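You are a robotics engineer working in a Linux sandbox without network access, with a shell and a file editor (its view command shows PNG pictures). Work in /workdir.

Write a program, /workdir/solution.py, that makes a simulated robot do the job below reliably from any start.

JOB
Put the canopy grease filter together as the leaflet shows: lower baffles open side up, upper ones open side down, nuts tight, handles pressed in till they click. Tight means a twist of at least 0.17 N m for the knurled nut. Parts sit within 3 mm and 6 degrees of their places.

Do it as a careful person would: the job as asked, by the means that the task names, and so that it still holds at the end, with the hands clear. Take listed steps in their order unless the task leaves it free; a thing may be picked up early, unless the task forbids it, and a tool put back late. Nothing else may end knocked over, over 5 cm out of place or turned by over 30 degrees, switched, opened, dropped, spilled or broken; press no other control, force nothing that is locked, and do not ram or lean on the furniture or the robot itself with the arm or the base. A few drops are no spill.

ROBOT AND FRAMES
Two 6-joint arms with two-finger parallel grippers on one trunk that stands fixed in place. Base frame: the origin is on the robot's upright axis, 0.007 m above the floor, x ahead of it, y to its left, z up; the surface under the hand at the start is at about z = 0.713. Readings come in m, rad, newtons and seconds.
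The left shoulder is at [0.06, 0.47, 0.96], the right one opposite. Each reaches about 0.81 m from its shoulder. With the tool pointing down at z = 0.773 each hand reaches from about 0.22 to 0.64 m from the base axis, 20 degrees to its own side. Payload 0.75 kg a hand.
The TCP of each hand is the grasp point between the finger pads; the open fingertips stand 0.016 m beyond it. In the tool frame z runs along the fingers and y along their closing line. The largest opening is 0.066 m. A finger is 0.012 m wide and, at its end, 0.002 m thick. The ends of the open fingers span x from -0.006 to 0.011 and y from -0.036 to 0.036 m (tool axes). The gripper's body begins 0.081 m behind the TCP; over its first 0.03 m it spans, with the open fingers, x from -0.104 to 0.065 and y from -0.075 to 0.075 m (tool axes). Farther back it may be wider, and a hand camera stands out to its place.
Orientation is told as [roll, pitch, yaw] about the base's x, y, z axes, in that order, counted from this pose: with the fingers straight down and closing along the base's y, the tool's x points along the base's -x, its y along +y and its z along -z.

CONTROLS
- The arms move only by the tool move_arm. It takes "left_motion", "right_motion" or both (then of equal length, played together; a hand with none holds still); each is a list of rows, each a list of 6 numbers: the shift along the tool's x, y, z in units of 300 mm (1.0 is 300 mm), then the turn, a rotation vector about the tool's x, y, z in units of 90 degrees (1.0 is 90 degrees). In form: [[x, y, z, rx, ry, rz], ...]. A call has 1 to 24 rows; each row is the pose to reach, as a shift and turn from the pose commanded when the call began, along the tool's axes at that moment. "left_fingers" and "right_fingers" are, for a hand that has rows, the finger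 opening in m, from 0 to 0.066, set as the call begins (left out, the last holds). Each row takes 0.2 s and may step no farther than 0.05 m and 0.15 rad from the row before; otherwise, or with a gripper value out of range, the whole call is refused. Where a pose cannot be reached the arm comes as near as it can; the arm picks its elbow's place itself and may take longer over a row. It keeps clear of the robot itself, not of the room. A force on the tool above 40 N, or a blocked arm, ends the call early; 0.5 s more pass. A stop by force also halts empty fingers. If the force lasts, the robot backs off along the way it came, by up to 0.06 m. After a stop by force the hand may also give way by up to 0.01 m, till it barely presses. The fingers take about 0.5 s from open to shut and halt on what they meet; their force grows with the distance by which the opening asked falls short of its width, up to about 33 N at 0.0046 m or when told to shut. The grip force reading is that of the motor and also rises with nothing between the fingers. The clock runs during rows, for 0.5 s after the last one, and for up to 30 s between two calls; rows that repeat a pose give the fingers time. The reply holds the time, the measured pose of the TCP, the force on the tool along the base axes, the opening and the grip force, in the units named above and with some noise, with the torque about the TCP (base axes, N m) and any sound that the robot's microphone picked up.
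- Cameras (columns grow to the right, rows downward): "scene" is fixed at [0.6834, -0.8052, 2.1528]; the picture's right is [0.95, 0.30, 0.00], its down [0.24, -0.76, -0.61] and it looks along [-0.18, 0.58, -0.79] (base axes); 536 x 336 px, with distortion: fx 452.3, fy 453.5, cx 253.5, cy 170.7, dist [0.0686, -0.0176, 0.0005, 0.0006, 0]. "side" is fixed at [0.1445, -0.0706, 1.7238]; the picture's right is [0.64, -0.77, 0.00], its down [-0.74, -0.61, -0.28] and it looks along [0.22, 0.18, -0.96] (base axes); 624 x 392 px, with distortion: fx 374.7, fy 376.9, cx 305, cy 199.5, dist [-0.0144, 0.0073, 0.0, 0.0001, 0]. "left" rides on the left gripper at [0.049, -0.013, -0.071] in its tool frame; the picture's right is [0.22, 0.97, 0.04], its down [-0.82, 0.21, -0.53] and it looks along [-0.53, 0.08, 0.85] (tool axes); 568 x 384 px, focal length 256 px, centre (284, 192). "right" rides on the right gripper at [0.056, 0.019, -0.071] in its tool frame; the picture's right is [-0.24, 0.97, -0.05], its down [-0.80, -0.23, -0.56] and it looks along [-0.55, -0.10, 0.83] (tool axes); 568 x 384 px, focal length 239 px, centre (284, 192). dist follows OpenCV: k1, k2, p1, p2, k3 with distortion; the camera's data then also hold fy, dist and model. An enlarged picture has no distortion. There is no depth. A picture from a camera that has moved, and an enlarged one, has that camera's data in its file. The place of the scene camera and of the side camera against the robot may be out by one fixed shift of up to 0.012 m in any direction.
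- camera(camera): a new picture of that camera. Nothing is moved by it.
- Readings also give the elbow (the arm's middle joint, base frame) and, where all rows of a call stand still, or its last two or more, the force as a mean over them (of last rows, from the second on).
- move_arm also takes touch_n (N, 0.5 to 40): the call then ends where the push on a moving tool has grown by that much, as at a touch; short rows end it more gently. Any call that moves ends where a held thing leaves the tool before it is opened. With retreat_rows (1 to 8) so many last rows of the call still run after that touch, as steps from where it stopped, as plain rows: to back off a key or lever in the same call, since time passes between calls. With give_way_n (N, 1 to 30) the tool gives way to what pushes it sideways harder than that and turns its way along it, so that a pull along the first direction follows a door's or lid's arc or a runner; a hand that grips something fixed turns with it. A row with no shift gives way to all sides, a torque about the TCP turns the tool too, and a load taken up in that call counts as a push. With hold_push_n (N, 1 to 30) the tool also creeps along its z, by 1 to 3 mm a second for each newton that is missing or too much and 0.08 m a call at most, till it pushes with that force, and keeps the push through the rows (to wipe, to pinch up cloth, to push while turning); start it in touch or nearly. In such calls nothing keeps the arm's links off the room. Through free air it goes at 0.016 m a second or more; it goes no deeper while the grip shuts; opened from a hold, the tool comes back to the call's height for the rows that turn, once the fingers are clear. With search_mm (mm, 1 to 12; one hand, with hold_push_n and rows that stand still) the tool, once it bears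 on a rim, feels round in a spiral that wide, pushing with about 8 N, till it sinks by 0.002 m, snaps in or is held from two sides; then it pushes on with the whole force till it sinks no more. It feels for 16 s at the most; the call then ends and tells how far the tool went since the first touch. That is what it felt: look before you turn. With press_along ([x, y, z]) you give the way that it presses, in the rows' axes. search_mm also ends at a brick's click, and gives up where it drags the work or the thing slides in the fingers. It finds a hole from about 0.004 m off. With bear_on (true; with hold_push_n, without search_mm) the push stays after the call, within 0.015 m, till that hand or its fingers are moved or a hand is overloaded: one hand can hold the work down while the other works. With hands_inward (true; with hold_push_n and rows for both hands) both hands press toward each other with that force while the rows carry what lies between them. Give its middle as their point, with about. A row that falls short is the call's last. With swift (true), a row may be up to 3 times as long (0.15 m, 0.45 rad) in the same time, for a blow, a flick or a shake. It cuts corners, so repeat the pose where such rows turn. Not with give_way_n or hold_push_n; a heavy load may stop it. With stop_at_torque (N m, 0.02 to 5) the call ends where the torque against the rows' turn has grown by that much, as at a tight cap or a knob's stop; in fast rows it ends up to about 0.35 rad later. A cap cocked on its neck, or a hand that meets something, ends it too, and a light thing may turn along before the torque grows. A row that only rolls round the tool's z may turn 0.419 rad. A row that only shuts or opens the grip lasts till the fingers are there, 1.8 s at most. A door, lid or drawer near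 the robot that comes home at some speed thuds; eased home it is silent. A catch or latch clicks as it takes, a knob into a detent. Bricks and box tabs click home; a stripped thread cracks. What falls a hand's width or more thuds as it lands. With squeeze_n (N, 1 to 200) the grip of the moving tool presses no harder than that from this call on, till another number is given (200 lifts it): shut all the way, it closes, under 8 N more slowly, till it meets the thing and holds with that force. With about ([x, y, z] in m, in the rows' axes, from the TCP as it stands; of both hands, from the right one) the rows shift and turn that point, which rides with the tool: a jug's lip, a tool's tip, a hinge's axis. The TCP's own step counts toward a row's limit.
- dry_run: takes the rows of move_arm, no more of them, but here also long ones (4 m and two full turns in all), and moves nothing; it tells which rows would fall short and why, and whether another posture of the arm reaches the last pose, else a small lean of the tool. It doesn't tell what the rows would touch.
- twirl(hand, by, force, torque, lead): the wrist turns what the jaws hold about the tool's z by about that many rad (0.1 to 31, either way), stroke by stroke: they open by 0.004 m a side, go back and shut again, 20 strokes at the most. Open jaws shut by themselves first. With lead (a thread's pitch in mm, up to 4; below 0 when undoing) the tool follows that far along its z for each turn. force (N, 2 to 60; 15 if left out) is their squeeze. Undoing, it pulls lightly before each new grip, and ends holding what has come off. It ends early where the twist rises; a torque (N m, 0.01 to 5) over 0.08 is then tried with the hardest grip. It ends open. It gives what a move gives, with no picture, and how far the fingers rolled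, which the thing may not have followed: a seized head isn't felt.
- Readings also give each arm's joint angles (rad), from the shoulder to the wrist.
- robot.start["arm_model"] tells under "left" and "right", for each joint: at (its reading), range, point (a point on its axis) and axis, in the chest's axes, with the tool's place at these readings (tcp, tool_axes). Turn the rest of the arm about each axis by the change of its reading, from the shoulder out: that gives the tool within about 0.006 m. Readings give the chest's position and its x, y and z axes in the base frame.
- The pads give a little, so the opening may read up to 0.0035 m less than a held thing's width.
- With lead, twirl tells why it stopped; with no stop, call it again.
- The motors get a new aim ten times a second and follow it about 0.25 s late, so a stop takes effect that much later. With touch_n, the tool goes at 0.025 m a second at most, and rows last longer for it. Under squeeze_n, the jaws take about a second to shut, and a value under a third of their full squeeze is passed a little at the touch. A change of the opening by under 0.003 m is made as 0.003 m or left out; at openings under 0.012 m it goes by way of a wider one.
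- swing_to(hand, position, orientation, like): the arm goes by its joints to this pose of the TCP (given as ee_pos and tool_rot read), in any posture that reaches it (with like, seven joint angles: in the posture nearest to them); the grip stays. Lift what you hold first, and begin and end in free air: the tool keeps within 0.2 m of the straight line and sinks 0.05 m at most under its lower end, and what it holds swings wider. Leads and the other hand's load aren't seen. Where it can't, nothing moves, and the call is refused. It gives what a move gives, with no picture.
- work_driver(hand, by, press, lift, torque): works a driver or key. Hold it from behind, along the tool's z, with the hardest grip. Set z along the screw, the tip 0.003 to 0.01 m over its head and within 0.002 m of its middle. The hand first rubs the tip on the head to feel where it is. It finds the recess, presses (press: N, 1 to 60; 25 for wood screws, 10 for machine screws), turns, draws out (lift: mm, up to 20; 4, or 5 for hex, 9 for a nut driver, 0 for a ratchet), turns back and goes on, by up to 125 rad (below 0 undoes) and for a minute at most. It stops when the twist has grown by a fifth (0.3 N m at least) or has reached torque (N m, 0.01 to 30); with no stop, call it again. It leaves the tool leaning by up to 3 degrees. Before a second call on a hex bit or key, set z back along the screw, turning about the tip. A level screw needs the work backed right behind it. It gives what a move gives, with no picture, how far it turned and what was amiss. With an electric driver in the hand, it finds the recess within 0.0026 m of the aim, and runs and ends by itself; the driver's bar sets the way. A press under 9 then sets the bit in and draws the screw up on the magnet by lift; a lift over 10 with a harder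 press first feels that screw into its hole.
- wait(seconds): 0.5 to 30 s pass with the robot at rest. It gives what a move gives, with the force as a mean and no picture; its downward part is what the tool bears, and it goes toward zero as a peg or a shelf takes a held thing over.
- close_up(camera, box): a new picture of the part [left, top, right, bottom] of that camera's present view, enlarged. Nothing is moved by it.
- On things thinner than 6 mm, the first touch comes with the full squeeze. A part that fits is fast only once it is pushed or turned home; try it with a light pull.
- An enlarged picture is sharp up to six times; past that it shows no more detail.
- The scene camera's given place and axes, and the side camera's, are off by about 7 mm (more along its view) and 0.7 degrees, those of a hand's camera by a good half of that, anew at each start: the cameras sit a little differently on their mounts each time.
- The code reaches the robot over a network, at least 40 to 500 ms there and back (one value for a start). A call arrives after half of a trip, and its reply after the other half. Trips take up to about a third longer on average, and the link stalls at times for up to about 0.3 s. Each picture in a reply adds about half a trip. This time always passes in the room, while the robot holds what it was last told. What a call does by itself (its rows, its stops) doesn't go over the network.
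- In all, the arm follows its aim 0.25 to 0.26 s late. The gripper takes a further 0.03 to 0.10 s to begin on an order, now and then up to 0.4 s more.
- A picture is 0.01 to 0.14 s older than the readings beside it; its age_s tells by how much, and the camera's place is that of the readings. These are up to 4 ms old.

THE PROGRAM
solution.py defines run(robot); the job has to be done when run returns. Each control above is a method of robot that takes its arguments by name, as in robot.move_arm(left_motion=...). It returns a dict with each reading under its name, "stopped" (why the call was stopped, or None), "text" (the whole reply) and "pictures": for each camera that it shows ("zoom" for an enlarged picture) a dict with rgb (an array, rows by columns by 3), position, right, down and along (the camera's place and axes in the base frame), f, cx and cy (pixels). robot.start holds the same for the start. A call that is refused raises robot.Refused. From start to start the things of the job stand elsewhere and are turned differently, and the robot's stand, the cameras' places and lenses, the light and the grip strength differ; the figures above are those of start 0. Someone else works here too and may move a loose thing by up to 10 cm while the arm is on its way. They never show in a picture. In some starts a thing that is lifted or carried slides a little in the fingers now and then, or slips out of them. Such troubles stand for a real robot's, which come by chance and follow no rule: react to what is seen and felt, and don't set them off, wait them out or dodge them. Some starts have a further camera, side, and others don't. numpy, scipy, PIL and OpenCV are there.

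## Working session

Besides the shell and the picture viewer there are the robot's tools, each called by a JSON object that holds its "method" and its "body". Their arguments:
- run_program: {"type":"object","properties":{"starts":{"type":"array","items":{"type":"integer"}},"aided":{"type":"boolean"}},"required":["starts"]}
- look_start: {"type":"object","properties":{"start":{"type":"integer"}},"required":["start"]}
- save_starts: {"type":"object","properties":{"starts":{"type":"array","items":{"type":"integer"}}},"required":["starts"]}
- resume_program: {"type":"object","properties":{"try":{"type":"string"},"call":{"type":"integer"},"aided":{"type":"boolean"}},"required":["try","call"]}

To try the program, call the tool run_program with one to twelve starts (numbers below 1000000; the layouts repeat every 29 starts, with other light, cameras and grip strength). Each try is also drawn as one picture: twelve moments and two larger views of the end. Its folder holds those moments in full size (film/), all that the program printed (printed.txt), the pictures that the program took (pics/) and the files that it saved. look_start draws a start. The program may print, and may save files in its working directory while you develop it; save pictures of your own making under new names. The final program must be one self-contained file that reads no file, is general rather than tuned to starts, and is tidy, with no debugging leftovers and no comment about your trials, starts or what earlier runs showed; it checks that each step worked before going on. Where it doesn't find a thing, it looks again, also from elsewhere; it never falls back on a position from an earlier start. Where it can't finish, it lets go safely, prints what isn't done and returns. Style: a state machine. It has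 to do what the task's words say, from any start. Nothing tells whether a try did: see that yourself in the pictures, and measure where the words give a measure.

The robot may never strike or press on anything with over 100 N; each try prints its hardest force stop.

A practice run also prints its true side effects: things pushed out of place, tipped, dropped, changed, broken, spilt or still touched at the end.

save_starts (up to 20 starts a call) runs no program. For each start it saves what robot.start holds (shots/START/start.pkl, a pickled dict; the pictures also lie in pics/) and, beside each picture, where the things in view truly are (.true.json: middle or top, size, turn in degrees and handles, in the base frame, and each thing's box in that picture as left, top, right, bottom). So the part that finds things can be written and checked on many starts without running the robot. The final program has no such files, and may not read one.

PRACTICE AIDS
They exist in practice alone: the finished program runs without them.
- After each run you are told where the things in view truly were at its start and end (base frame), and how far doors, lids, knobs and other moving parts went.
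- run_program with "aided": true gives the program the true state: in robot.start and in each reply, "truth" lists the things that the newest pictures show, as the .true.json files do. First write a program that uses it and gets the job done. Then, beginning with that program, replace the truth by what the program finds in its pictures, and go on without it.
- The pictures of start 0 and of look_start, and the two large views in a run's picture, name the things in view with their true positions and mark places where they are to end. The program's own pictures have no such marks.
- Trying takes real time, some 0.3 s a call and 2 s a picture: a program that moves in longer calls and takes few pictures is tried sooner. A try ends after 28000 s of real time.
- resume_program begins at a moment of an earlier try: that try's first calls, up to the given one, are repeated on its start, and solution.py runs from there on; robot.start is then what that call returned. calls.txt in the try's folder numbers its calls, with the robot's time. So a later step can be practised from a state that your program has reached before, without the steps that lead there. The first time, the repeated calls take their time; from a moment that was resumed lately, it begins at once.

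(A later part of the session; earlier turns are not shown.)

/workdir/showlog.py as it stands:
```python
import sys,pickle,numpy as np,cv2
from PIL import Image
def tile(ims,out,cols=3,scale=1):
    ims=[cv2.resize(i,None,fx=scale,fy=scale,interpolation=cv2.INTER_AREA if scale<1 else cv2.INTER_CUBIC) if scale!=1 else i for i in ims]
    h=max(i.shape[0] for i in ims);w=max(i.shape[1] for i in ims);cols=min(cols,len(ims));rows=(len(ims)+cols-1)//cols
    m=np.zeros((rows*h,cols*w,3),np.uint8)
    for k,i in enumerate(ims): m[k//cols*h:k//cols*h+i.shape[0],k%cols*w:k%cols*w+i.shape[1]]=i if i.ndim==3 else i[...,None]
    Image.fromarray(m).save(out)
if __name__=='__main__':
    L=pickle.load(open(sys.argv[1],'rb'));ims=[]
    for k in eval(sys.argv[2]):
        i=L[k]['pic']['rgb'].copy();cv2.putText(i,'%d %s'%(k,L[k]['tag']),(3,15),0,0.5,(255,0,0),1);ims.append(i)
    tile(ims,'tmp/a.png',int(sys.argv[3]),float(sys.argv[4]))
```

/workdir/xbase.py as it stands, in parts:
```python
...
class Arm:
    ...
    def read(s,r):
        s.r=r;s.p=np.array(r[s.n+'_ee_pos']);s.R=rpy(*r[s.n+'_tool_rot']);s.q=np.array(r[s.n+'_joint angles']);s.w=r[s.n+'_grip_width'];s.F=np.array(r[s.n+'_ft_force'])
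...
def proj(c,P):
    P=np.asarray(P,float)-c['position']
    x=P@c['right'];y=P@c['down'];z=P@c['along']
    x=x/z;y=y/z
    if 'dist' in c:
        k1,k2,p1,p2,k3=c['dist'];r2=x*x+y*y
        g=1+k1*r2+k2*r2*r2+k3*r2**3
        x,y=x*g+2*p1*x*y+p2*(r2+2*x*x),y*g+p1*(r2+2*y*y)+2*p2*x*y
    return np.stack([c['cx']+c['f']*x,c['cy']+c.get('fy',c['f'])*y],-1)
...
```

```bash
mkdir -p /workdir/src; cd /workdir; cat > src/10_geom.py <<'EOF'
import itertools

import cv2
import numpy as np
from scipy.spatial.transform import Rotation

cv2.setNumThreads(1)

MM = 0.001
DEG = np.pi / 180
UP = np.array([0.0, 0.0, 1.0])


# ---------------------------------------------------------------------------
# Rigid motions. A pose is a 4 x 4 matrix; a step is a shift and a rotation
# vector, both along the base axes, about the pose's own origin.
# ---------------------------------------------------------------------------

def turn(vector):
    return cv2.Rodrigues(np.asarray(vector, float))[0]


def turn_vector(matrix):
    return Rotation.from_matrix(matrix).as_rotvec()


def rot_x(angle):
    return turn([angle, 0, 0])


def rot_y(angle):
    return turn([0, angle, 0])


def rot_z(angle):
    return turn([0, 0, angle])


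def pose(position=(0, 0, 0), rotation=None):
    result = np.eye(4)
    result[:3, 3] = position
    if rotation is not None:
        result[:3, :3] = rotation
    return result


def inv(place):
    return pose(-place[:3, :3].T @ place[:3, 3], place[:3, :3].T)


def apply(place, points):
    return np.asarray(points, float) @ place[:3, :3].T + place[:3, 3]


def stepped(place, step):
    return pose(place[:3, 3] + step[:3], turn(step[3:]) @ place[:3, :3])


def step_between(start, end):
    return np.r_[end[:3, 3] - start[:3, 3], turn_vector(end[:3, :3] @ start[:3, :3].T)]


def shifted(place, shift):
    return pose(place[:3, 3] + shift, place[:3, :3])


def raised(place, height):
    return shifted(place, height * UP)


def heading(place):
    return np.arctan2(place[1, 0], place[0, 0])


def wrap(angle, period=2 * np.pi):
    return (angle + period / 2) % period - period / 2


def norm(vectors):
    return np.sqrt((np.asarray(vectors) ** 2).sum(-1))


def unit(vectors):
    return vectors / np.maximum(norm(vectors), 1e-12)[..., None]


def cross(a, b):
    return np.stack([a[..., 1] * b[..., 2] - a[..., 2] * b[..., 1],
                     a[..., 2] * b[..., 0] - a[..., 0] * b[..., 2],
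                     a[..., 0] * b[..., 1] - a[..., 1] * b[..., 0]], -1)


def lever(offset):
    """Maps a step about one point to the same motion told about point + offset."""
    x, y, z = offset
    result = np.eye(6)
    result[:3, 3:] = [[0, z, -y], [-z, 0, x], [y, -x, 0]]
    return result


def spread(shift_mm, turn_deg, axes=None):
    """Covariance of a step, from its standard deviations along the given axes."""
    sigma = np.r_[np.ones(3) * shift_mm * MM, np.ones(3) * turn_deg * DEG]
    root = np.kron(np.eye(2), np.eye(3) if axes is None else axes) * sigma
    return root @ root.T
EOF
cat > src/20_shape.py <<'EOF'


# ---------------------------------------------------------------------------
# Shapes: unions of convex prisms, with sample points along their real edges.
# ---------------------------------------------------------------------------

class Prism:
    """A convex outline (mm, counter-clockwise) drawn out along one axis."""

    def __init__(self, outline, low, high, axis=2, smooth=False):
        order = [(axis + 1) % 3, (axis + 2) % 3, axis]
        outline = np.asarray(outline, float)
        bottom, top = np.zeros((2, len(outline), 3))
        bottom[:, order] = np.c_[outline, np.full(len(outline), low)] * MM
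        top[:, order] = np.c_[outline, np.full(len(outline), high)] * MM
        cap = np.eye(3)[axis]
        sides = unit(cross(np.roll(bottom, -1, 0) - bottom, cap))
        self.corners = np.r_[bottom, top]
        self.normals = np.r_[sides, [cap, -cap]]
        self.offsets = np.r_[(sides * bottom).sum(1), high * MM, -low * MM]
        self.edges = []
        for i, side in enumerate(sides):
            j = (i + 1) % len(sides)
            self.edges += [(bottom[i], bottom[j], side, -cap, False),
                           (top[i], top[j], side, cap, False),
                           (bottom[i], top[i], side, sides[i - 1], smooth)]

    def contains(self, points):
        return (points @ self.normals.T < self.offsets).all(-1)


def box(x, y, z):
    (x0, x1), (y0, y1) = sorted(x), sorted(y)
    return Prism([(x0, y0), (x1, y0), (x1, y1), (x0, y1)], *sorted(z))


def circle(x, y, radius, count):
    angles = (np.arange(count) + 0.5) * 2 * np.pi / count
    radius = radius * 1.5 / (0.5 + np.cos(np.pi / count))
    return np.c_[x + radius * np.cos(angles), y + radius * np.sin(angles)]


def cylinder(x, y, radius, z, count=12):
    return Prism(circle(x, y, radius, count), *z, smooth=True)


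def hole(x, y, radius, z, facing=1):
    rim = np.c_[circle(x, y, radius, 12), np.full(12, z)] * MM
    inward = unit(np.array([x, y, z]) * MM - (rim + np.roll(rim, -1, 0)) / 2)
    return [(a, b, facing * UP, unit(facing * UP + 0.01 * side), False)
            for a, b, side in zip(rim, np.roll(rim, -1, 0), inward)]


def tooth(middle, width, low, high, bevel):
    left, right = middle - width / 2, middle + width / 2
    return np.array([(left, low), (right, low), (right, high - bevel), (right - bevel, high),
                     (left + bevel, high), (left, high - bevel)])


class Shape:
    def __init__(self, solids, holes=(), spacing=1.5 * MM):
        self.solids = solids
        corners = np.concatenate([s.corners for s in solids])
        self.low, self.high = corners.min(0), corners.max(0)
        self.corners = np.array(list(itertools.product(*zip(self.low, self.high))))
        self.boxes = np.array([[s.corners.min(0), s.corners.max(0)] for s in solids], np.float32)
        edges = [e for s in solids for e in s.edges]
        solid_edges = len(edges)
        edges += [e for rim in holes for e in rim]
        start, end, first, second, smooth = map(np.array, zip(*edges))
        counts = np.maximum(1, np.round(norm(end - start) / spacing)).astype(int)
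        edge = np.repeat(np.arange(len(edges)), counts)
        share = np.concatenate([(np.arange(n) + 0.5) / n for n in counts])
        points = start[edge] + share[:, None] * (end - start)[edge]
        along = unit(end - start)[edge]
        real = (edge >= solid_edges) | self.creased(points, first[edge], cross(along, first[edge]))
        self.edge, self.share = edge[real], share[real]
        self.start, self.end = start, end
        self.points, self.along = points[real], along[real]
        self.first, self.second, self.smooth = first[self.edge], second[self.edge], smooth[self.edge]

    def creased(self, points, u, v):
        """False where the union of the solids is flat or closed round an edge."""
        angles = (np.arange(16) + 0.5) * np.pi / 8
        ring = points[:, None] + 0.1 * MM * (np.cos(angles)[:, None] * u[:, None]
                                             + np.sin(angles)[:, None] * v[:, None])
        inside = np.zeros(ring.shape[:2], bool)
        for solid, (low, high) in zip(self.solids, self.boxes):
            near = ((points > low - MM) & (points < high + MM)).all(1)
            inside[near] |= solid.contains(ring[near])
        return inside.sum(1) % 8 != 0

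    def hides(self, points, eye):
        """Which points are hidden from the eye; all in the shape's own axes."""
        hidden = np.zeros(len(points), bool)
        rays = unit(eye - points) + 1e-9
        points = points + 0.4 * MM * rays
        a, b = (self.low - points) / rays, (self.high - points) / rays
        near = np.flatnonzero(np.maximum(np.minimum(a, b).max(1), 0) < np.maximum(a, b).min(1))
        if not len(near):
            return hidden
        points, rays = points[near], rays[near]
        enter, leave = np.float32(0), np.float32(9)
        for k, (start, ray) in enumerate(zip(points.T.astype(np.float32), rays.T.astype(np.float32))):
            a, b = (self.boxes[:, :, k].T[:, :, None] - start) / ray
            enter, leave = np.maximum(enter, np.minimum(a, b)), np.minimum(leave, np.maximum(a, b))
        for solid, struck in zip(self.solids, leave - enter > 0.1 * MM):
            index = np.flatnonzero(struck)
            if len(index) and len(solid.normals) != 6:
                rate = rays[index] @ solid.normals.T
                reach = (solid.offsets - points[index] @ solid.normals.T) / rate
                depth = np.where(rate > 0, reach, 9).min(1) - np.where(rate < 0, reach, 0).max(1)
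                index = index[depth > 0.1 * MM]
            hidden[near[index]] = True
        return hidden
EOF
cat > xdims.py <<'EOF'
D=dict(fx=100,fy=141,ft=2,fh=32,ff=2,ox=73,oy=117,bx0=76,bx1=94,bw=16,bh=14,bb=2,pitch=48,sx=85,sy=125,sr=3,sh=52,cr=5.5,ch=18,
 bl=96,bwid=15,bhh=16,bt=1.2,
 cl=136,cw=9,ct=4,tw=16,th=18,tb=2,tww=9,sl=7,slh=20,shr=3.8,
 pl=137,pw=9,pt=6,pr=3.75,pr2=3.6,hp=35,
 nr=11,nh=12,nhr=3.1,
 hl=42,hw=7,h0=20,h1=30,hpw=6,hpy=7,pinr=3,pinl=6,hb=1.5,
 kl=50,kw=30,kh=10,ky=18,kr=4)
def build(kind,D):
    g=type('o',(),D);S=(-1,1)
    if kind=='frame':
        s=[]
        for a in S:
            s+=[box((a*g.fx,a*(g.fx-g.ft)),(-g.fy,g.fy),(0,g.fh)),box((-g.fx,g.fx),(a*g.fy,a*(g.fy-g.ft)),(0,g.fh)),
                box((a*g.ox,a*g.fx),(-g.fy,g.fy),(0,g.ff)),box((-g.fx,g.fx),(a*g.oy,a*g.fy),(0,g.ff))]
            s+=[Prism(tooth((k-2.5)*g.pitch,g.bw,g.ff,g.bh,g.bb),*sorted((a*g.bx0,a*g.bx1)),axis=0) for k in range(6)]
            for b in S: s+=[cylinder(a*g.sx,b*g.sy,g.cr,(g.ff,g.ch)),cylinder(a*g.sx,b*g.sy,g.sr,(g.ch,g.sh))]
        return Shape(s)
    if kind=='baffle':
        return Shape([box((-g.bl,g.bl),(-g.bwid,g.bwid),(0,g.bt))]+[box((-g.bl,g.bl),(a*g.bwid,a*(g.bwid-g.bt)),(0,g.bhh)) for a in S])
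    if kind=='comb':
        s=[box((-g.cl,g.cl),(-g.cw,g.cw),(0,g.ct))]+[Prism(tooth((k-2)*g.pitch,g.tw,g.ct,g.th,g.tb)[::-1,::-1],-g.tww,g.tww,axis=1) for k in range(5)]
        s+=[cylinder(a*g.sy,0,g.sl,(g.ct,g.slh),16) for a in S]
        return Shape(s,[hole(a*g.sy,0,g.shr,g.slh) for a in S])
    if kind=='strip':
        return Shape([box((-g.pl,g.pl),(-g.pw,g.pw),(0,g.pt))],[hole(a*x,0,r,g.pt) for a in S for x,r in ((g.sy,g.pr),(g.hp,g.pr2))])
    if kind=='nut':
        return Shape([cylinder(0,0,g.nr,(0,g.nh),24)],[hole(0,0,g.nhr,g.nh)],0.8*MM)
    if kind=='handle':
        s=[box((-g.hl,g.hl),(-g.hw,g.hw),(g.h0,g.h1))]
        for a in S: s+=[box((a*g.hp-g.hpw,a*g.hp+g.hpw),(-g.hpy,g.hpy),(0,g.h0)),cylinder(a*g.hp,0,g.pinr,(-g.pinl,0))]
        return Shape(s)
    if kind=='block':
        return Shape([box((-g.kl,g.kl),(-g.kw,g.kw),(0,g.kh))],[hole(a*g.hp,b*g.ky,g.kr,g.kh) for a in S for b in S])
EOF
cat > src/40_vision.py <<'EOF'


# ---------------------------------------------------------------------------
# Vision: the edges of the shapes are fitted to the edges in the pictures.
# ---------------------------------------------------------------------------

class Body:
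    def __init__(self, kind, place):
        self.kind, self.shape, self.pose = kind, SHAPES[kind], place


class View:
    """A picture without distortion and the pose of the camera that took it."""

    def __init__(self, picture, place=None):
        self.rgb = np.ascontiguousarray(picture["rgb"])
        self.focal = picture["f"]
        self.centre = np.array([picture["cx"], picture["cy"]]) - 0.5
        self.size = np.array(self.rgb.shape[1::-1])
        self.pose = camera_pose(picture) if place is None else place
        self.free = np.ones(self.rgb.shape[:2], np.uint8)
        self.tone = np.log(cv2.GaussianBlur(self.rgb.astype(np.float32), (0, 0), 0.6) + 25)

    def project(self, points):
        local = (points - self.pose[:3, 3]) @ self.pose[:3, :3]
        return self.centre + self.focal * local[..., :2] / np.maximum(local[..., 2:], 0.005)

    def rays(self, pixels):
        local = (np.asarray(pixels) - self.centre) / self.focal
        return local @ self.pose[:3, :2].T + self.pose[:3, 2]

    def on_level(self, pixels, height):
        rays = self.rays(pixels)
        return self.pose[:3, 3] + rays * (height - self.pose[2, 3]) / np.minimum(rays[..., 2:], -1e-3)

    def shows(self, pixels, margin=3):
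        inside = ((pixels >= margin) & (pixels <= self.size - 1 - margin)).all(-1)
        column, row = np.clip(pixels[inside], 0, self.size - 1).astype(int).T
        inside[inside] = self.free[row, column] > 0
        return inside

    def sample(self, pixels, image=None):
        pixels = pixels.astype(np.float32)
        return cv2.remap(self.tone if image is None else image, pixels[..., 0], pixels[..., 1],
                         cv2.INTER_LINEAR, borderMode=cv2.BORDER_REPLICATE)

    def gradient(self, points, directions):
        """How far each point's picture moves along a direction, per metre that it is shifted."""
        local = (points - self.pose[:3, 3]) @ self.pose[:3, :3]
        slope = np.c_[directions, -(directions * local[:, :2]).sum(1) / local[:, 2]]
        return (slope * self.focal / local[:, 2:]) @ self.pose[:3, :3].T


def camera_pose(picture):
    u, _, v = np.linalg.svd(np.c_[picture["right"], picture["down"], picture["along"]])
    return pose(picture["position"], u @ v)


class Outline:
    """Points on the edges of a body that a view should show, and what it shows near them."""

    def __init__(self, view, body, others=(), gap=4.0, margin=3):
        self.view, self.body = view, body
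        shape = body.shape
        eye = apply(inv(body.pose), view.pose[:3, 3])
        sight = eye - shape.points
        first = np.einsum("ij,ij->i", sight, shape.first) > 0
        second = np.einsum("ij,ij->i", sight, shape.second) > 0
        index = np.flatnonzero(np.where(shape.smooth, first ^ second, first | second))
        pixels = view.project(apply(body.pose, shape.points[index]))
        shown = view.shows(pixels, margin)
        index, pixels = index[shown], pixels[shown]
        run = view.project(apply(body.pose, shape.points[index] + 1.5 * MM * shape.along[index])) - pixels
        kept = np.flatnonzero(np.diff(np.cumsum(np.minimum(norm(run), gap)) // gap, prepend=0) > 0)
        kept = kept[~shape.hides(shape.points[index[kept]], eye)]
        for other in others:
            if other is not body and len(kept):
                back = inv(other.pose)
                points = apply(back @ body.pose, shape.points[index[kept]])
                kept = kept[~other.shape.hides(points, apply(back, view.pose[:3, 3]))]
        self.index, self.pixels = index[kept], pixels[kept]
        self.local = shape.points[self.index]
        self.run = unit(run[kept])
        self.across = self.run[:, ::-1] * [1, -1]
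        self.rim = (first ^ second)[self.index]

    def __len__(self):
        return len(self.index)

    def search(self, reach):
        """Finds the contrast steps within so many pixels across each point."""
        steps = np.arange(-reach - 2, reach + 3.0)
        line = self.pixels[:, None] + steps[:, None] * self.across[:, None]
        profile = sum(self.view.sample(line + k * self.run[:, None]) for k in (-1.5, 0, 1.5)) / 3
        change = profile[:, 2:] - profile[:, :-2]
        grey = change.mean(2, keepdims=True)
        contrast = np.sqrt(grey[..., 0] ** 2 + 2 * ((change - grey) ** 2).sum(2))
        before, here, after = contrast[:, :-2], contrast[:, 1:-1], contrast[:, 2:]
        peak = (here > before) & (here >= after)
        self.found = steps[2:-2] + np.where(peak, 0.5 * (after - before) / (2 * here - before - after + 1e-9), 0)
        self.strength = peak * np.clip((here - 0.02) / (here + 0.06), 0, 1)
        return self

    def residuals(self, sigma):
        """Weights, distances to the edges found, and their slopes for a step about the base's origin."""
        points = apply(self.body.pose, self.local)
        moved = ((self.view.project(points) - self.pixels) * self.across).sum(1)
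        distance = self.found - moved[:, None]
        vote = self.strength * np.exp(-0.5 * (distance / sigma) ** 2)
        total = vote.sum(1)
        slope = self.view.gradient(points, self.across)
        return total / (total + 0.25), (vote * distance).sum(1) / (total + 1e-9), np.c_[slope, cross(points, slope)]

    def support(self, sigma=1.0):
        """For each point, how well the picture bears it out (0 to 1)."""
        if not len(self):
            return np.zeros(0)
        self.search(int(2 * sigma) + 1)
        return (np.minimum(2 * self.strength, 1) * np.exp(-0.5 * (self.found / sigma) ** 2)).max(1)


class Unknown:
    """Views or bodies that may be off by one common step about a pivot."""

    def __init__(self, members, covariance, pivot=None):
        self.members = members if isinstance(members, list) else [members]
        self.pivot = np.array(self.members[0].pose[:3, 3] if pivot is None else pivot)
        self.prior = self.covariance = covariance
        self.total = np.zeros(6)

    def move(self, step):
        motion = stepped(pose(self.pivot), step) @ pose(-self.pivot)
        for member in self.members:
            member.pose = motion @ member.pose
        self.pivot = self.pivot + step[:3]
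        self.total = self.total + step

    def slopes(self, outline, slopes):
        sign = (outline.body in self.members) - (outline.view in self.members)
        return sign * slopes @ lever(-self.pivot)


def fit(views, bodies, unknowns, others=(), sigmas=(4, 2, 1, 0.7), gap=4.0):
    """Moves the unknowns till the bodies' edges lie on those in the views."""
    others = list(dict.fromkeys([*bodies, *others]))
    size = 6 * len(unknowns)
    prior = np.zeros((size, size))
    for k, unknown in enumerate(unknowns):
        prior[6 * k:6 * k + 6, 6 * k:6 * k + 6] = np.linalg.inv(unknown.prior)
    for sigma in sigmas:
        outlines = [Outline(v, b, others, max(gap, 1.5 * sigma)) for v in views for b in bodies]
        outlines = [o.search(int(2.5 * sigma) + 1) for o in outlines if len(o)]
        for _ in range(5):
            matrix, pull = prior.copy(), -prior @ np.concatenate([u.total for u in unknowns])
            for outline in outlines:
                weight, distance, slopes = outline.residuals(sigma)
                slopes = np.concatenate([u.slopes(outline, slopes) for u in unknowns], 1)
                weighted = slopes.T * weight / (2 * sigma) ** 2
                matrix += weighted @ slopes
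                pull += weighted @ distance
            for unknown, step in zip(unknowns, np.linalg.solve(matrix, pull).reshape(-1, 6)):
                unknown.move(1.3 * step)
    covariance = np.linalg.inv(matrix)
    for k, unknown in enumerate(unknowns):
        unknown.covariance = covariance[6 * k:6 * k + 6, 6 * k:6 * k + 6]


def agreement(views, bodies, others=(), sigma=1.0):
    """Share of the bodies' edges that the views bear out, and the number of points tried."""
    others = list(dict.fromkeys([*bodies, *others]))
    support = np.concatenate([Outline(v, b, others).support(sigma) for v in views for b in bodies])
    return support.sum() / (len(support) + 3), len(support)


def edge_distances(view):
    """At half size and for eight directions: how many pixels away the nearest such edge is."""
    if not hasattr(view, "distances"):
        tone = cv2.resize(view.tone, None, fx=0.5, fy=0.5, interpolation=cv2.INTER_AREA)
        grey = tone.mean(2, keepdims=True)
        tone = 1000 * (grey + 2 * (tone - grey))
        dx, dy = cv2.Sobel(tone, -1, 1, 0), cv2.Sobel(tone, -1, 0, 1)
        edges = cv2.Canny(dx.astype(np.int16), dy.astype(np.int16), 250, 500, L2gradient=True) > 0
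        edges &= view.free[::2, ::2][:edges.shape[0], :edges.shape[1]] > 0
        sector = np.arctan2(2 * (dx * dy).sum(2), (dx * dx - dy * dy).sum(2)) * 4 / np.pi
        view.distances = np.array([
            cv2.distanceTransform(np.uint8(~(edges & (np.abs(wrap(sector - k, 8)) < 1))), cv2.DIST_L2, 3)
            for k in range(8)]) * 2
    return view.distances


def hunt(views, bodies, unknown, others=(), tries=1500):
    """Coarse search over all that the unknown may be off by; returns the best few steps."""
    others = list(dict.fromkeys([*bodies, *others]))
    random = np.random.default_rng(0)
    outlines = [o for o in (Outline(v, b, others, 6.0) for v in views for b in bodies) if len(o)]
    if not outlines:
        return [np.zeros(6)]
    stride = sum(map(len, outlines)) // 160 + 1
    terms = []
    for outline in outlines:
        view, points = outline.view, apply(outline.body.pose, outline.local[::stride])
        sector = np.round(np.arctan2(*outline.across[::stride].T[::-1]) * 8 / np.pi).astype(int) % 8
        slopes = [unknown.slopes(outline, np.c_[np.tile(axis, (len(points), 1)), cross(points, axis)])
                  for axis in view.pose[:3, :3].T]
        terms.append((view, sector, apply(inv(view.pose), points).T.astype(np.float32), np.float32(slopes)))

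    def score(steps, blur):
        total = 0
        for view, sector, local, slopes in terms:
            x, y, z = local[:, :, None] + slopes @ steps.T.astype(np.float32)
            scale = np.float32(view.focal / 2) / np.maximum(z, np.float32(0.005))
            distances = edge_distances(view)
            column = (x * scale + np.float32(view.centre[0] / 2 + 0.25)).astype(np.int32)
            row = (y * scale + np.float32(view.centre[1] / 2 + 0.25)).astype(np.int32)
            inside = (column >= 0) & (column < distances.shape[2] - 1) & (row >= 0) & (row < distances.shape[1] - 1)
            column, row = column * inside, row * inside
            inside &= view.free[2 * row, 2 * column] > 0
            near = 1 / (1 + (distances[sector[:, None], row, column] / np.float32(blur)) ** 2)
            total = total + np.where(inside, near, np.float32(0.4)).sum(0)
        return total

    root = np.linalg.cholesky(unknown.prior)
    motion = np.concatenate([(v.focal * (s[:2] - s[2] * (p[:2] / p[2])[..., None]) / p[2][:, None]).reshape(-1, 6)
                             for v, _, p, s in terms]) @ root
    sway, axes = np.linalg.eigh(2 * motion.T @ motion / len(motion))
    sway = np.sqrt(np.maximum(sway, 1e-9))
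    draws = random.normal(size=(tries, 6)) * 1.2
    draws[0] = 0
    blur = max(sway.max() / 4, 3.0)
    while True:
        merit = score(draws @ axes.T @ root.T, blur) - 0.5 * (draws ** 2).sum(1)
        best = []
        for _ in range(12):
            best.append(draws[merit.argmax()])
            merit[norm((draws - best[-1]) * sway) < max(blur, 4)] -= 1000
        if blur < 1.6:
            return [root @ axes @ draw for draw in best[:3]]
        draws = np.repeat(best, 40, 0) + random.normal(size=(480, 6)) * np.minimum(0.5, 0.6 * blur / sway)
        draws[::40] = best
        blur *= 0.75


def locate(views, bodies, unknown, others=(), tries=1500, keep=2):
    """Coarse search and fit in one; returns the agreement and the number of points behind it."""
    poses, pivot = [m.pose for m in unknown.members], unknown.pivot
    results = []
    for step in hunt(views, bodies, unknown, others, tries)[:keep]:
        for member, place in zip(unknown.members, poses):
            member.pose = place
        unknown.pivot, unknown.total = pivot, np.zeros(6)
        unknown.move(step)
        fit(views, bodies, [unknown], others, (2.5, 1.2), 7.0)
        share = agreement(views, bodies, others)[0]
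        results.append((share, [m.pose for m in unknown.members], unknown.pivot, unknown.total))
        if share > 0.7:
            break
    _, poses, unknown.pivot, unknown.total = max(results, key=lambda result: result[0])
    for member, place in zip(unknown.members, poses):
        member.pose = place
    fit(views, bodies, [unknown], others, (0.8,))
    return agreement(views, bodies, others)
EOF
cat > xv.py <<'EOF'
import os
os.environ['OPENBLAS_NUM_THREADS']='1'
import pickle,time,sys
for f in ('src/10_geom.py','src/20_shape.py','src/40_vision.py','xdims.py'): exec(open(f).read())
from showlog import tile
np.set_printoptions(precision=2,suppress=True,linewidth=200)
if os.path.exists('dims.pkl'): D.update(pickle.load(open('dims.pkl','rb')))
SHAPES={k:build(k,D) for k in 'frame baffle comb strip nut handle block'.split()}
def draw(view,bodies,text='',s=1):
    im=cv2.resize(view.rgb,None,fx=s,fy=s,interpolation=cv2.INTER_CUBIC)
    fr=cv2.resize(view.free,None,fx=s,fy=s,interpolation=cv2.INTER_NEAREST)
    im[(fr==0)]=im[fr==0]//2+np.array([0,0,60],np.uint8)
    for b in bodies:
        o=Outline(view,b,bodies,3.0)
        for p,g in zip(o.pixels,o.support()):
            x,y=((p+.5)*s).astype(int);im[y:y+1,x:x+1]=(0,255,0) if g>.5 else (255,0,0)
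    cv2.putText(im,text,(3,15),0,0.5,(255,255,0),1);return im
def darkmask(v):
    g=cv2.GaussianBlur(v.rgb.max(2),(0,0),1.5)<62
    n,l=cv2.connectedComponents(g.astype(np.uint8));ids=np.unique(l[-1]);m=np.isin(l,ids[ids>0])
    v.free=1-cv2.dilate(m.astype(np.uint8),np.ones((9,9),np.uint8))
EOF
cat > t1.py <<'EOF'
from xv import *
L=pickle.load(open('runs/007_start3/log.pkl','rb'))
fr=Body('frame',pose([.375,.19,.713]));ims=[]
for k in (0,4):
    v=View(L[k]['pic']);t=time.time()
    r=locate([v],[fr],Unknown(fr,spread([15,15,5],[.5,.5,4])));print(r,fr.pose[:3,3]*1e3,time.time()-t);ims.append(draw(v,[fr],s=1.5))
for k in (60,61,62,63):
    v=View(L[k]['pic']);darkmask(v);t=time.time()
    u=Unknown(v,spread(10,3),L[k]['p']);r=locate([v],[fr],u);print(r,u.total*[1e3,1e3,1e3,57,57,57],time.time()-t);ims.append(draw(v,[fr],s=1.5))
tile(ims,'tmp/a.png',2)
EOF
python3 t1.py
```

```text
(np.float64(0.8191522670208133), 1342) [371.81 192.07 727.68] 0.08230829238891602
(np.float64(0.7291011402470602), 1188) [365.24 190.75 726.4 ] 0.04458117485046387
(np.float64(0.6335538841223157), 946) [ 3.9  -4.15 15.08 -1.89  1.36 -1.28] 0.06116008758544922
(np.float64(0.6102283201989764), 675) [-0.28 -8.15 15.83  0.85  2.54  1.49] 0.04976201057434082
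(np.float64(0.6939319758047804), 1153) [ 6.64 -5.61 21.96 -0.74  3.86  0.23] 0.06108355522155762
(np.float64(0.7242530217545319), 504) [ 9.75 -8.15 19.43 -1.02  0.78  0.26] 0.03908872604370117
```

View /workdir/tmp/a.png

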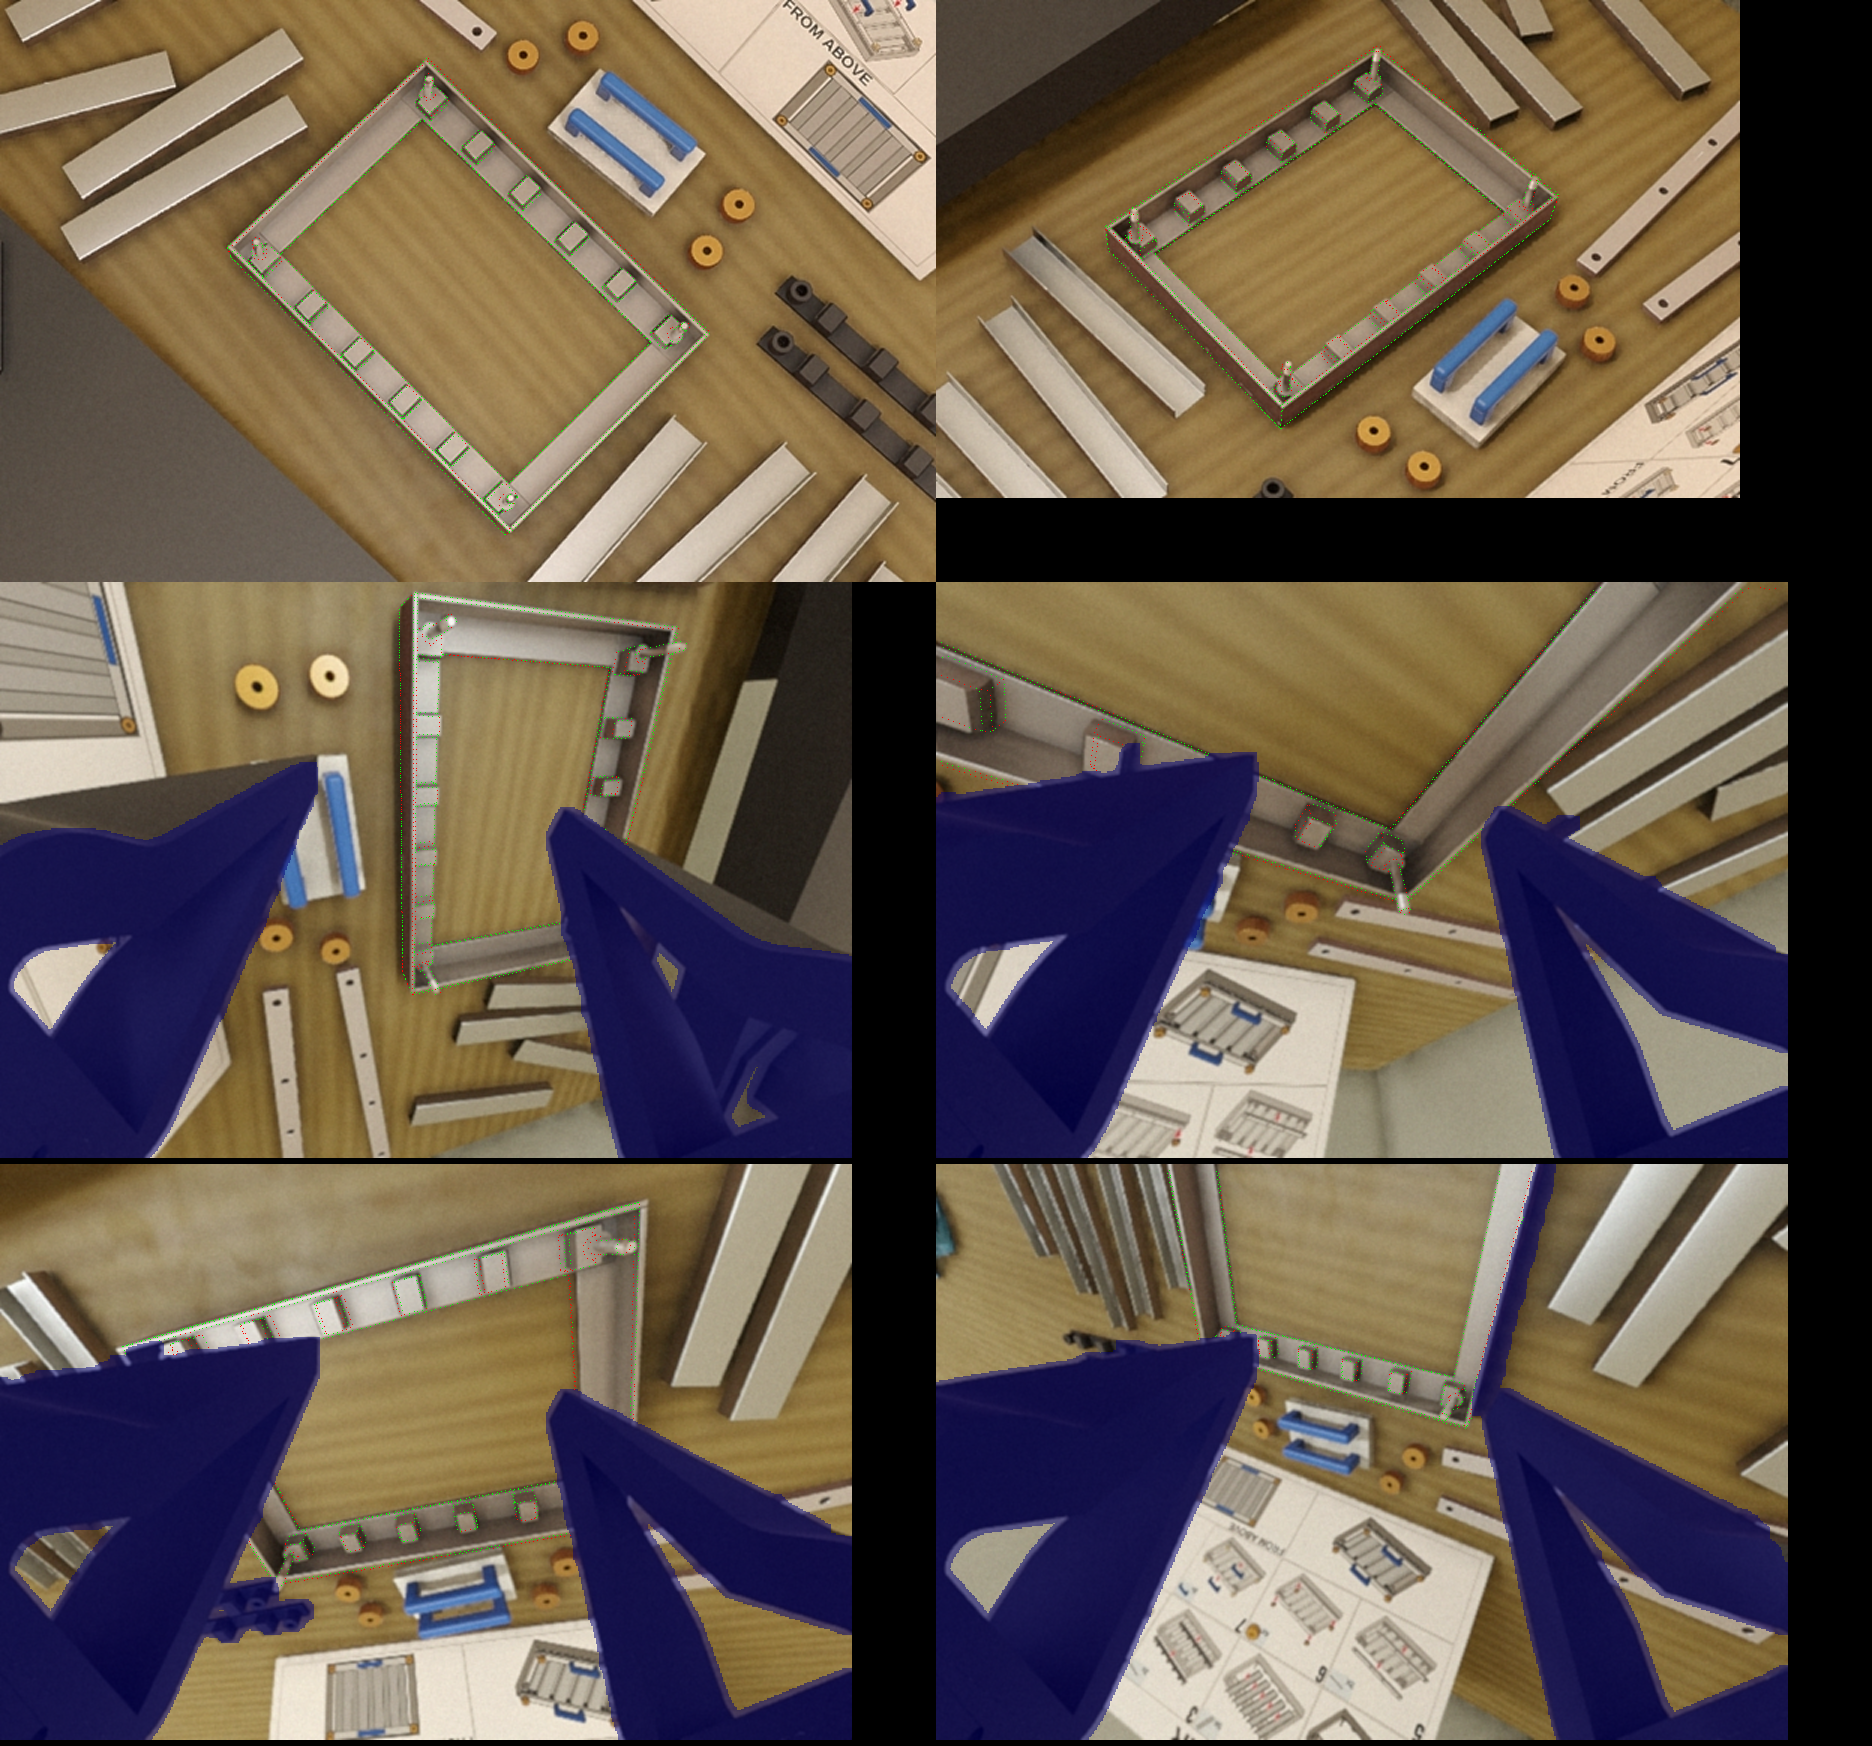

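```bash
cd /workdir; cat > t2.py <<'EOF'
from xv import *
import xv
def bundle(sets,free,sigmas):
    # sets: list of (views,bodies); bodies[0] fixed
    for sg in sigmas:
        dS={}
        for k in free:
            D2=dict(D);D2[k]+=0.01
            for kind in {b.kind for _,bs in sets for b in bs}:
                s=build(kind,D2);s0=SHAPES[kind]
                if np.abs(s.start-s0.start).max()>1e-9: dS[k,kind]=((s.start-s0.start)*100,(s.end-s0.end)*100)
        for it in range(2):
          us=[];obs=[]
          for views,bodies in sets:
            for v in views: us.append(Unknown(v,spread(10,3)));v.k=len(us)-1
            for b in bodies: us.append(Unknown(b,spread(.0001,.0001) if b is bodies[0] else spread([5,5,1 if b.kind=='handle' else .0001],[.0001,.0001,3] if b.kind!='handle' else 1)));b.k=len(us)-1
            obs+=[o.search(int(2.5*sg)+1) for v in views for b in bodies for o in [Outline(v,b,bodies)] if len(o)]
          n=len(free);N=n+6*len(us);A=np.zeros((N,N));g=np.zeros(N);A[:n,:n]=np.eye(n)*(1/4 if it else 1e9)
          for k,u in enumerate(us): A[n+6*k:n+6*k+6,n+6*k:n+6*k+6]=np.linalg.inv(u.prior)
          for o in obs:
            w,d,J=o.residuals(sg);sh=o.body.shape;Jd=np.zeros((len(w),n));e=sh.edge[o.index];f=sh.share[o.index][:,None]
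            for i,k in enumerate(free):
                if (k,o.body.kind) in dS:
                    a,b=dS[k,o.body.kind];dp=(a[e]*(1-f)+b[e]*f)@o.body.pose[:3,:3].T
                    if k=='bhh' and o.body.pose[2,2]<0: dp[:,2]+=MM
                    Jd[:,i]=(dp*J[:,:3]).sum(1)
            JJ=np.c_[Jd,us[o.view.k].slopes(o,J),us[o.body.k].slopes(o,J)];ix=np.r_[0:n,n+6*o.view.k+np.arange(6),n+6*o.body.k+np.arange(6)]
            W=JJ.T*w/sg**2;A[np.ix_(ix,ix)]+=W@JJ;g[ix]+=W@d
          x=np.linalg.solve(A,g)*1.5
          for k,u in enumerate(us): u.move(x[n+6*k:n+6*k+6])
        for i,k in enumerate(free):
            D[k]+=x[i]
            if k=='bhh':
                for _,bs in sets:
                    for b in bs:
                        if b.kind=='baffle' and b.pose[2,2]<0: b.pose=raised(b.pose,x[i]*MM)
        for kind in SHAPES: SHAPES[kind]=build(kind,D)
        for _,bs in sets:
            for b in bs: b.shape=SHAPES[b.kind]
    print({k:round(float(D[k]),2) for k in free})
if __name__=='__main__':
    L=pickle.load(open('runs/007_start3/log.pkl','rb'))
    fr=Body('frame',pose([.368,.195,.713]));views=[]
    for k in [0,4]+list(range(18,48,2))+list(range(58,80)):
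        v=View(L[k]['pic'])
        if k>7: darkmask(v)
        r=locate([v],[fr],Unknown(v,spread(10,3),L[k]['p']) if k>7 else Unknown(v,spread(15,.7)))
        if r[0]>.55 and r[1]>300: views.append(v)
    L=pickle.load(open('runs/006_start1/log.pkl','rb'))
    fr1=Body('frame',pose([.42,.165,.713],rot_z(-6*DEG)));v1=[]
    for k in (0,6,26,27,28,29):
        v=View(L[k]['pic'],v1[-1].pose if k in (27,29) else None)
        r=locate([v],[fr1],Unknown(v,spread(10,3) if k%2==0 else spread(1,.3),L[k]['p']) if k>7 else Unknown(v,spread(15,.7)));print(r);v1.append(v)
    print(len(views))
    free='fx fy ft fh ff ox oy bx0 bx1 bw bh bb sx sy sr sh cr ch'.split()
    for sg in ([2.5]*5,[1.5]*5,[1]*5,[.7]*5): bundle([(views,[fr]),(v1,[fr1])],free,sg)
    pickle.dump(D,open('dims.pkl','wb'))
    tile([draw(v,[fr1],s=1.5) for v in (v1[3],v1[5])]+[draw(v,[fr],s=1.5) for v in (views[-4],views[1])],'tmp/a.png',2)
EOF
time python3 t2.py
```

```text
(np.float64(0.8105610485162201), 1832)
(np.float64(0.7215498804997619), 1436)
(np.float64(0.5426096263875825), 1020)
(np.float64(0.43034421760908975), 556)
(np.float64(0.5058736575460339), 944)
(np.float64(0.3853458733596348), 654)
39
{'fx': 98.69, 'fy': 141.29, 'ft': 0.16, 'fh': 27.66, 'ff': 0.33, 'ox': 73.27, 'oy': 117.88, 'bx0': 75.56, 'bx1': 94.94, 'bw': 15.0, 'bh': 13.79, 'bb': 0.32, 'sx': 85.21, 'sy': 125.82, 'sr': 2.62, 'sh': 49.12, 'cr': 5.52, 'ch': 14.38}
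{'fx': 98.92, 'fy': 141.72, 'ft': 0.06, 'fh': 27.55, 'ff': 0.18, 'ox': 73.29, 'oy': 117.84, 'bx0': 75.92, 'bx1': 94.6, 'bw': 14.18, 'bh': 14.41, 'bb': 0.14, 'sx': 84.92, 'sy': 125.25, 'sr': 2.74, 'sh': 49.13, 'cr': 5.86, 'ch': 15.37}
{'fx': 98.64, 'fy': 141.84, 'ft': 0.21, 'fh': 27.92, 'ff': 0.02, 'ox': 73.21, 'oy': 117.94, 'bx0': 75.81, 'bx1': 94.26, 'bw': 13.52, 'bh': 14.82, 'bb': 0.11, 'sx': 84.62, 'sy': 124.97, 'sr': 2.74, 'sh': 49.32, 'cr': 6.18, 'ch': 15.99}
{'fx': 98.72, 'fy': 141.77, 'ft': 0.08, 'fh': 28.76, 'ff': 0.17, 'ox': 73.32, 'oy': 118.07, 'bx0': 75.8, 'bx1': 94.33, 'bw': 13.0, 'bh': 14.95, 'bb': 0.05, 'sx': 84.67, 'sy': 124.88, 'sr': 2.74, 'sh': 49.37, 'cr': 6.23, 'ch': 16.09}
real	0m22.975s
user	0m22.126s
sys	0m0.161s
```

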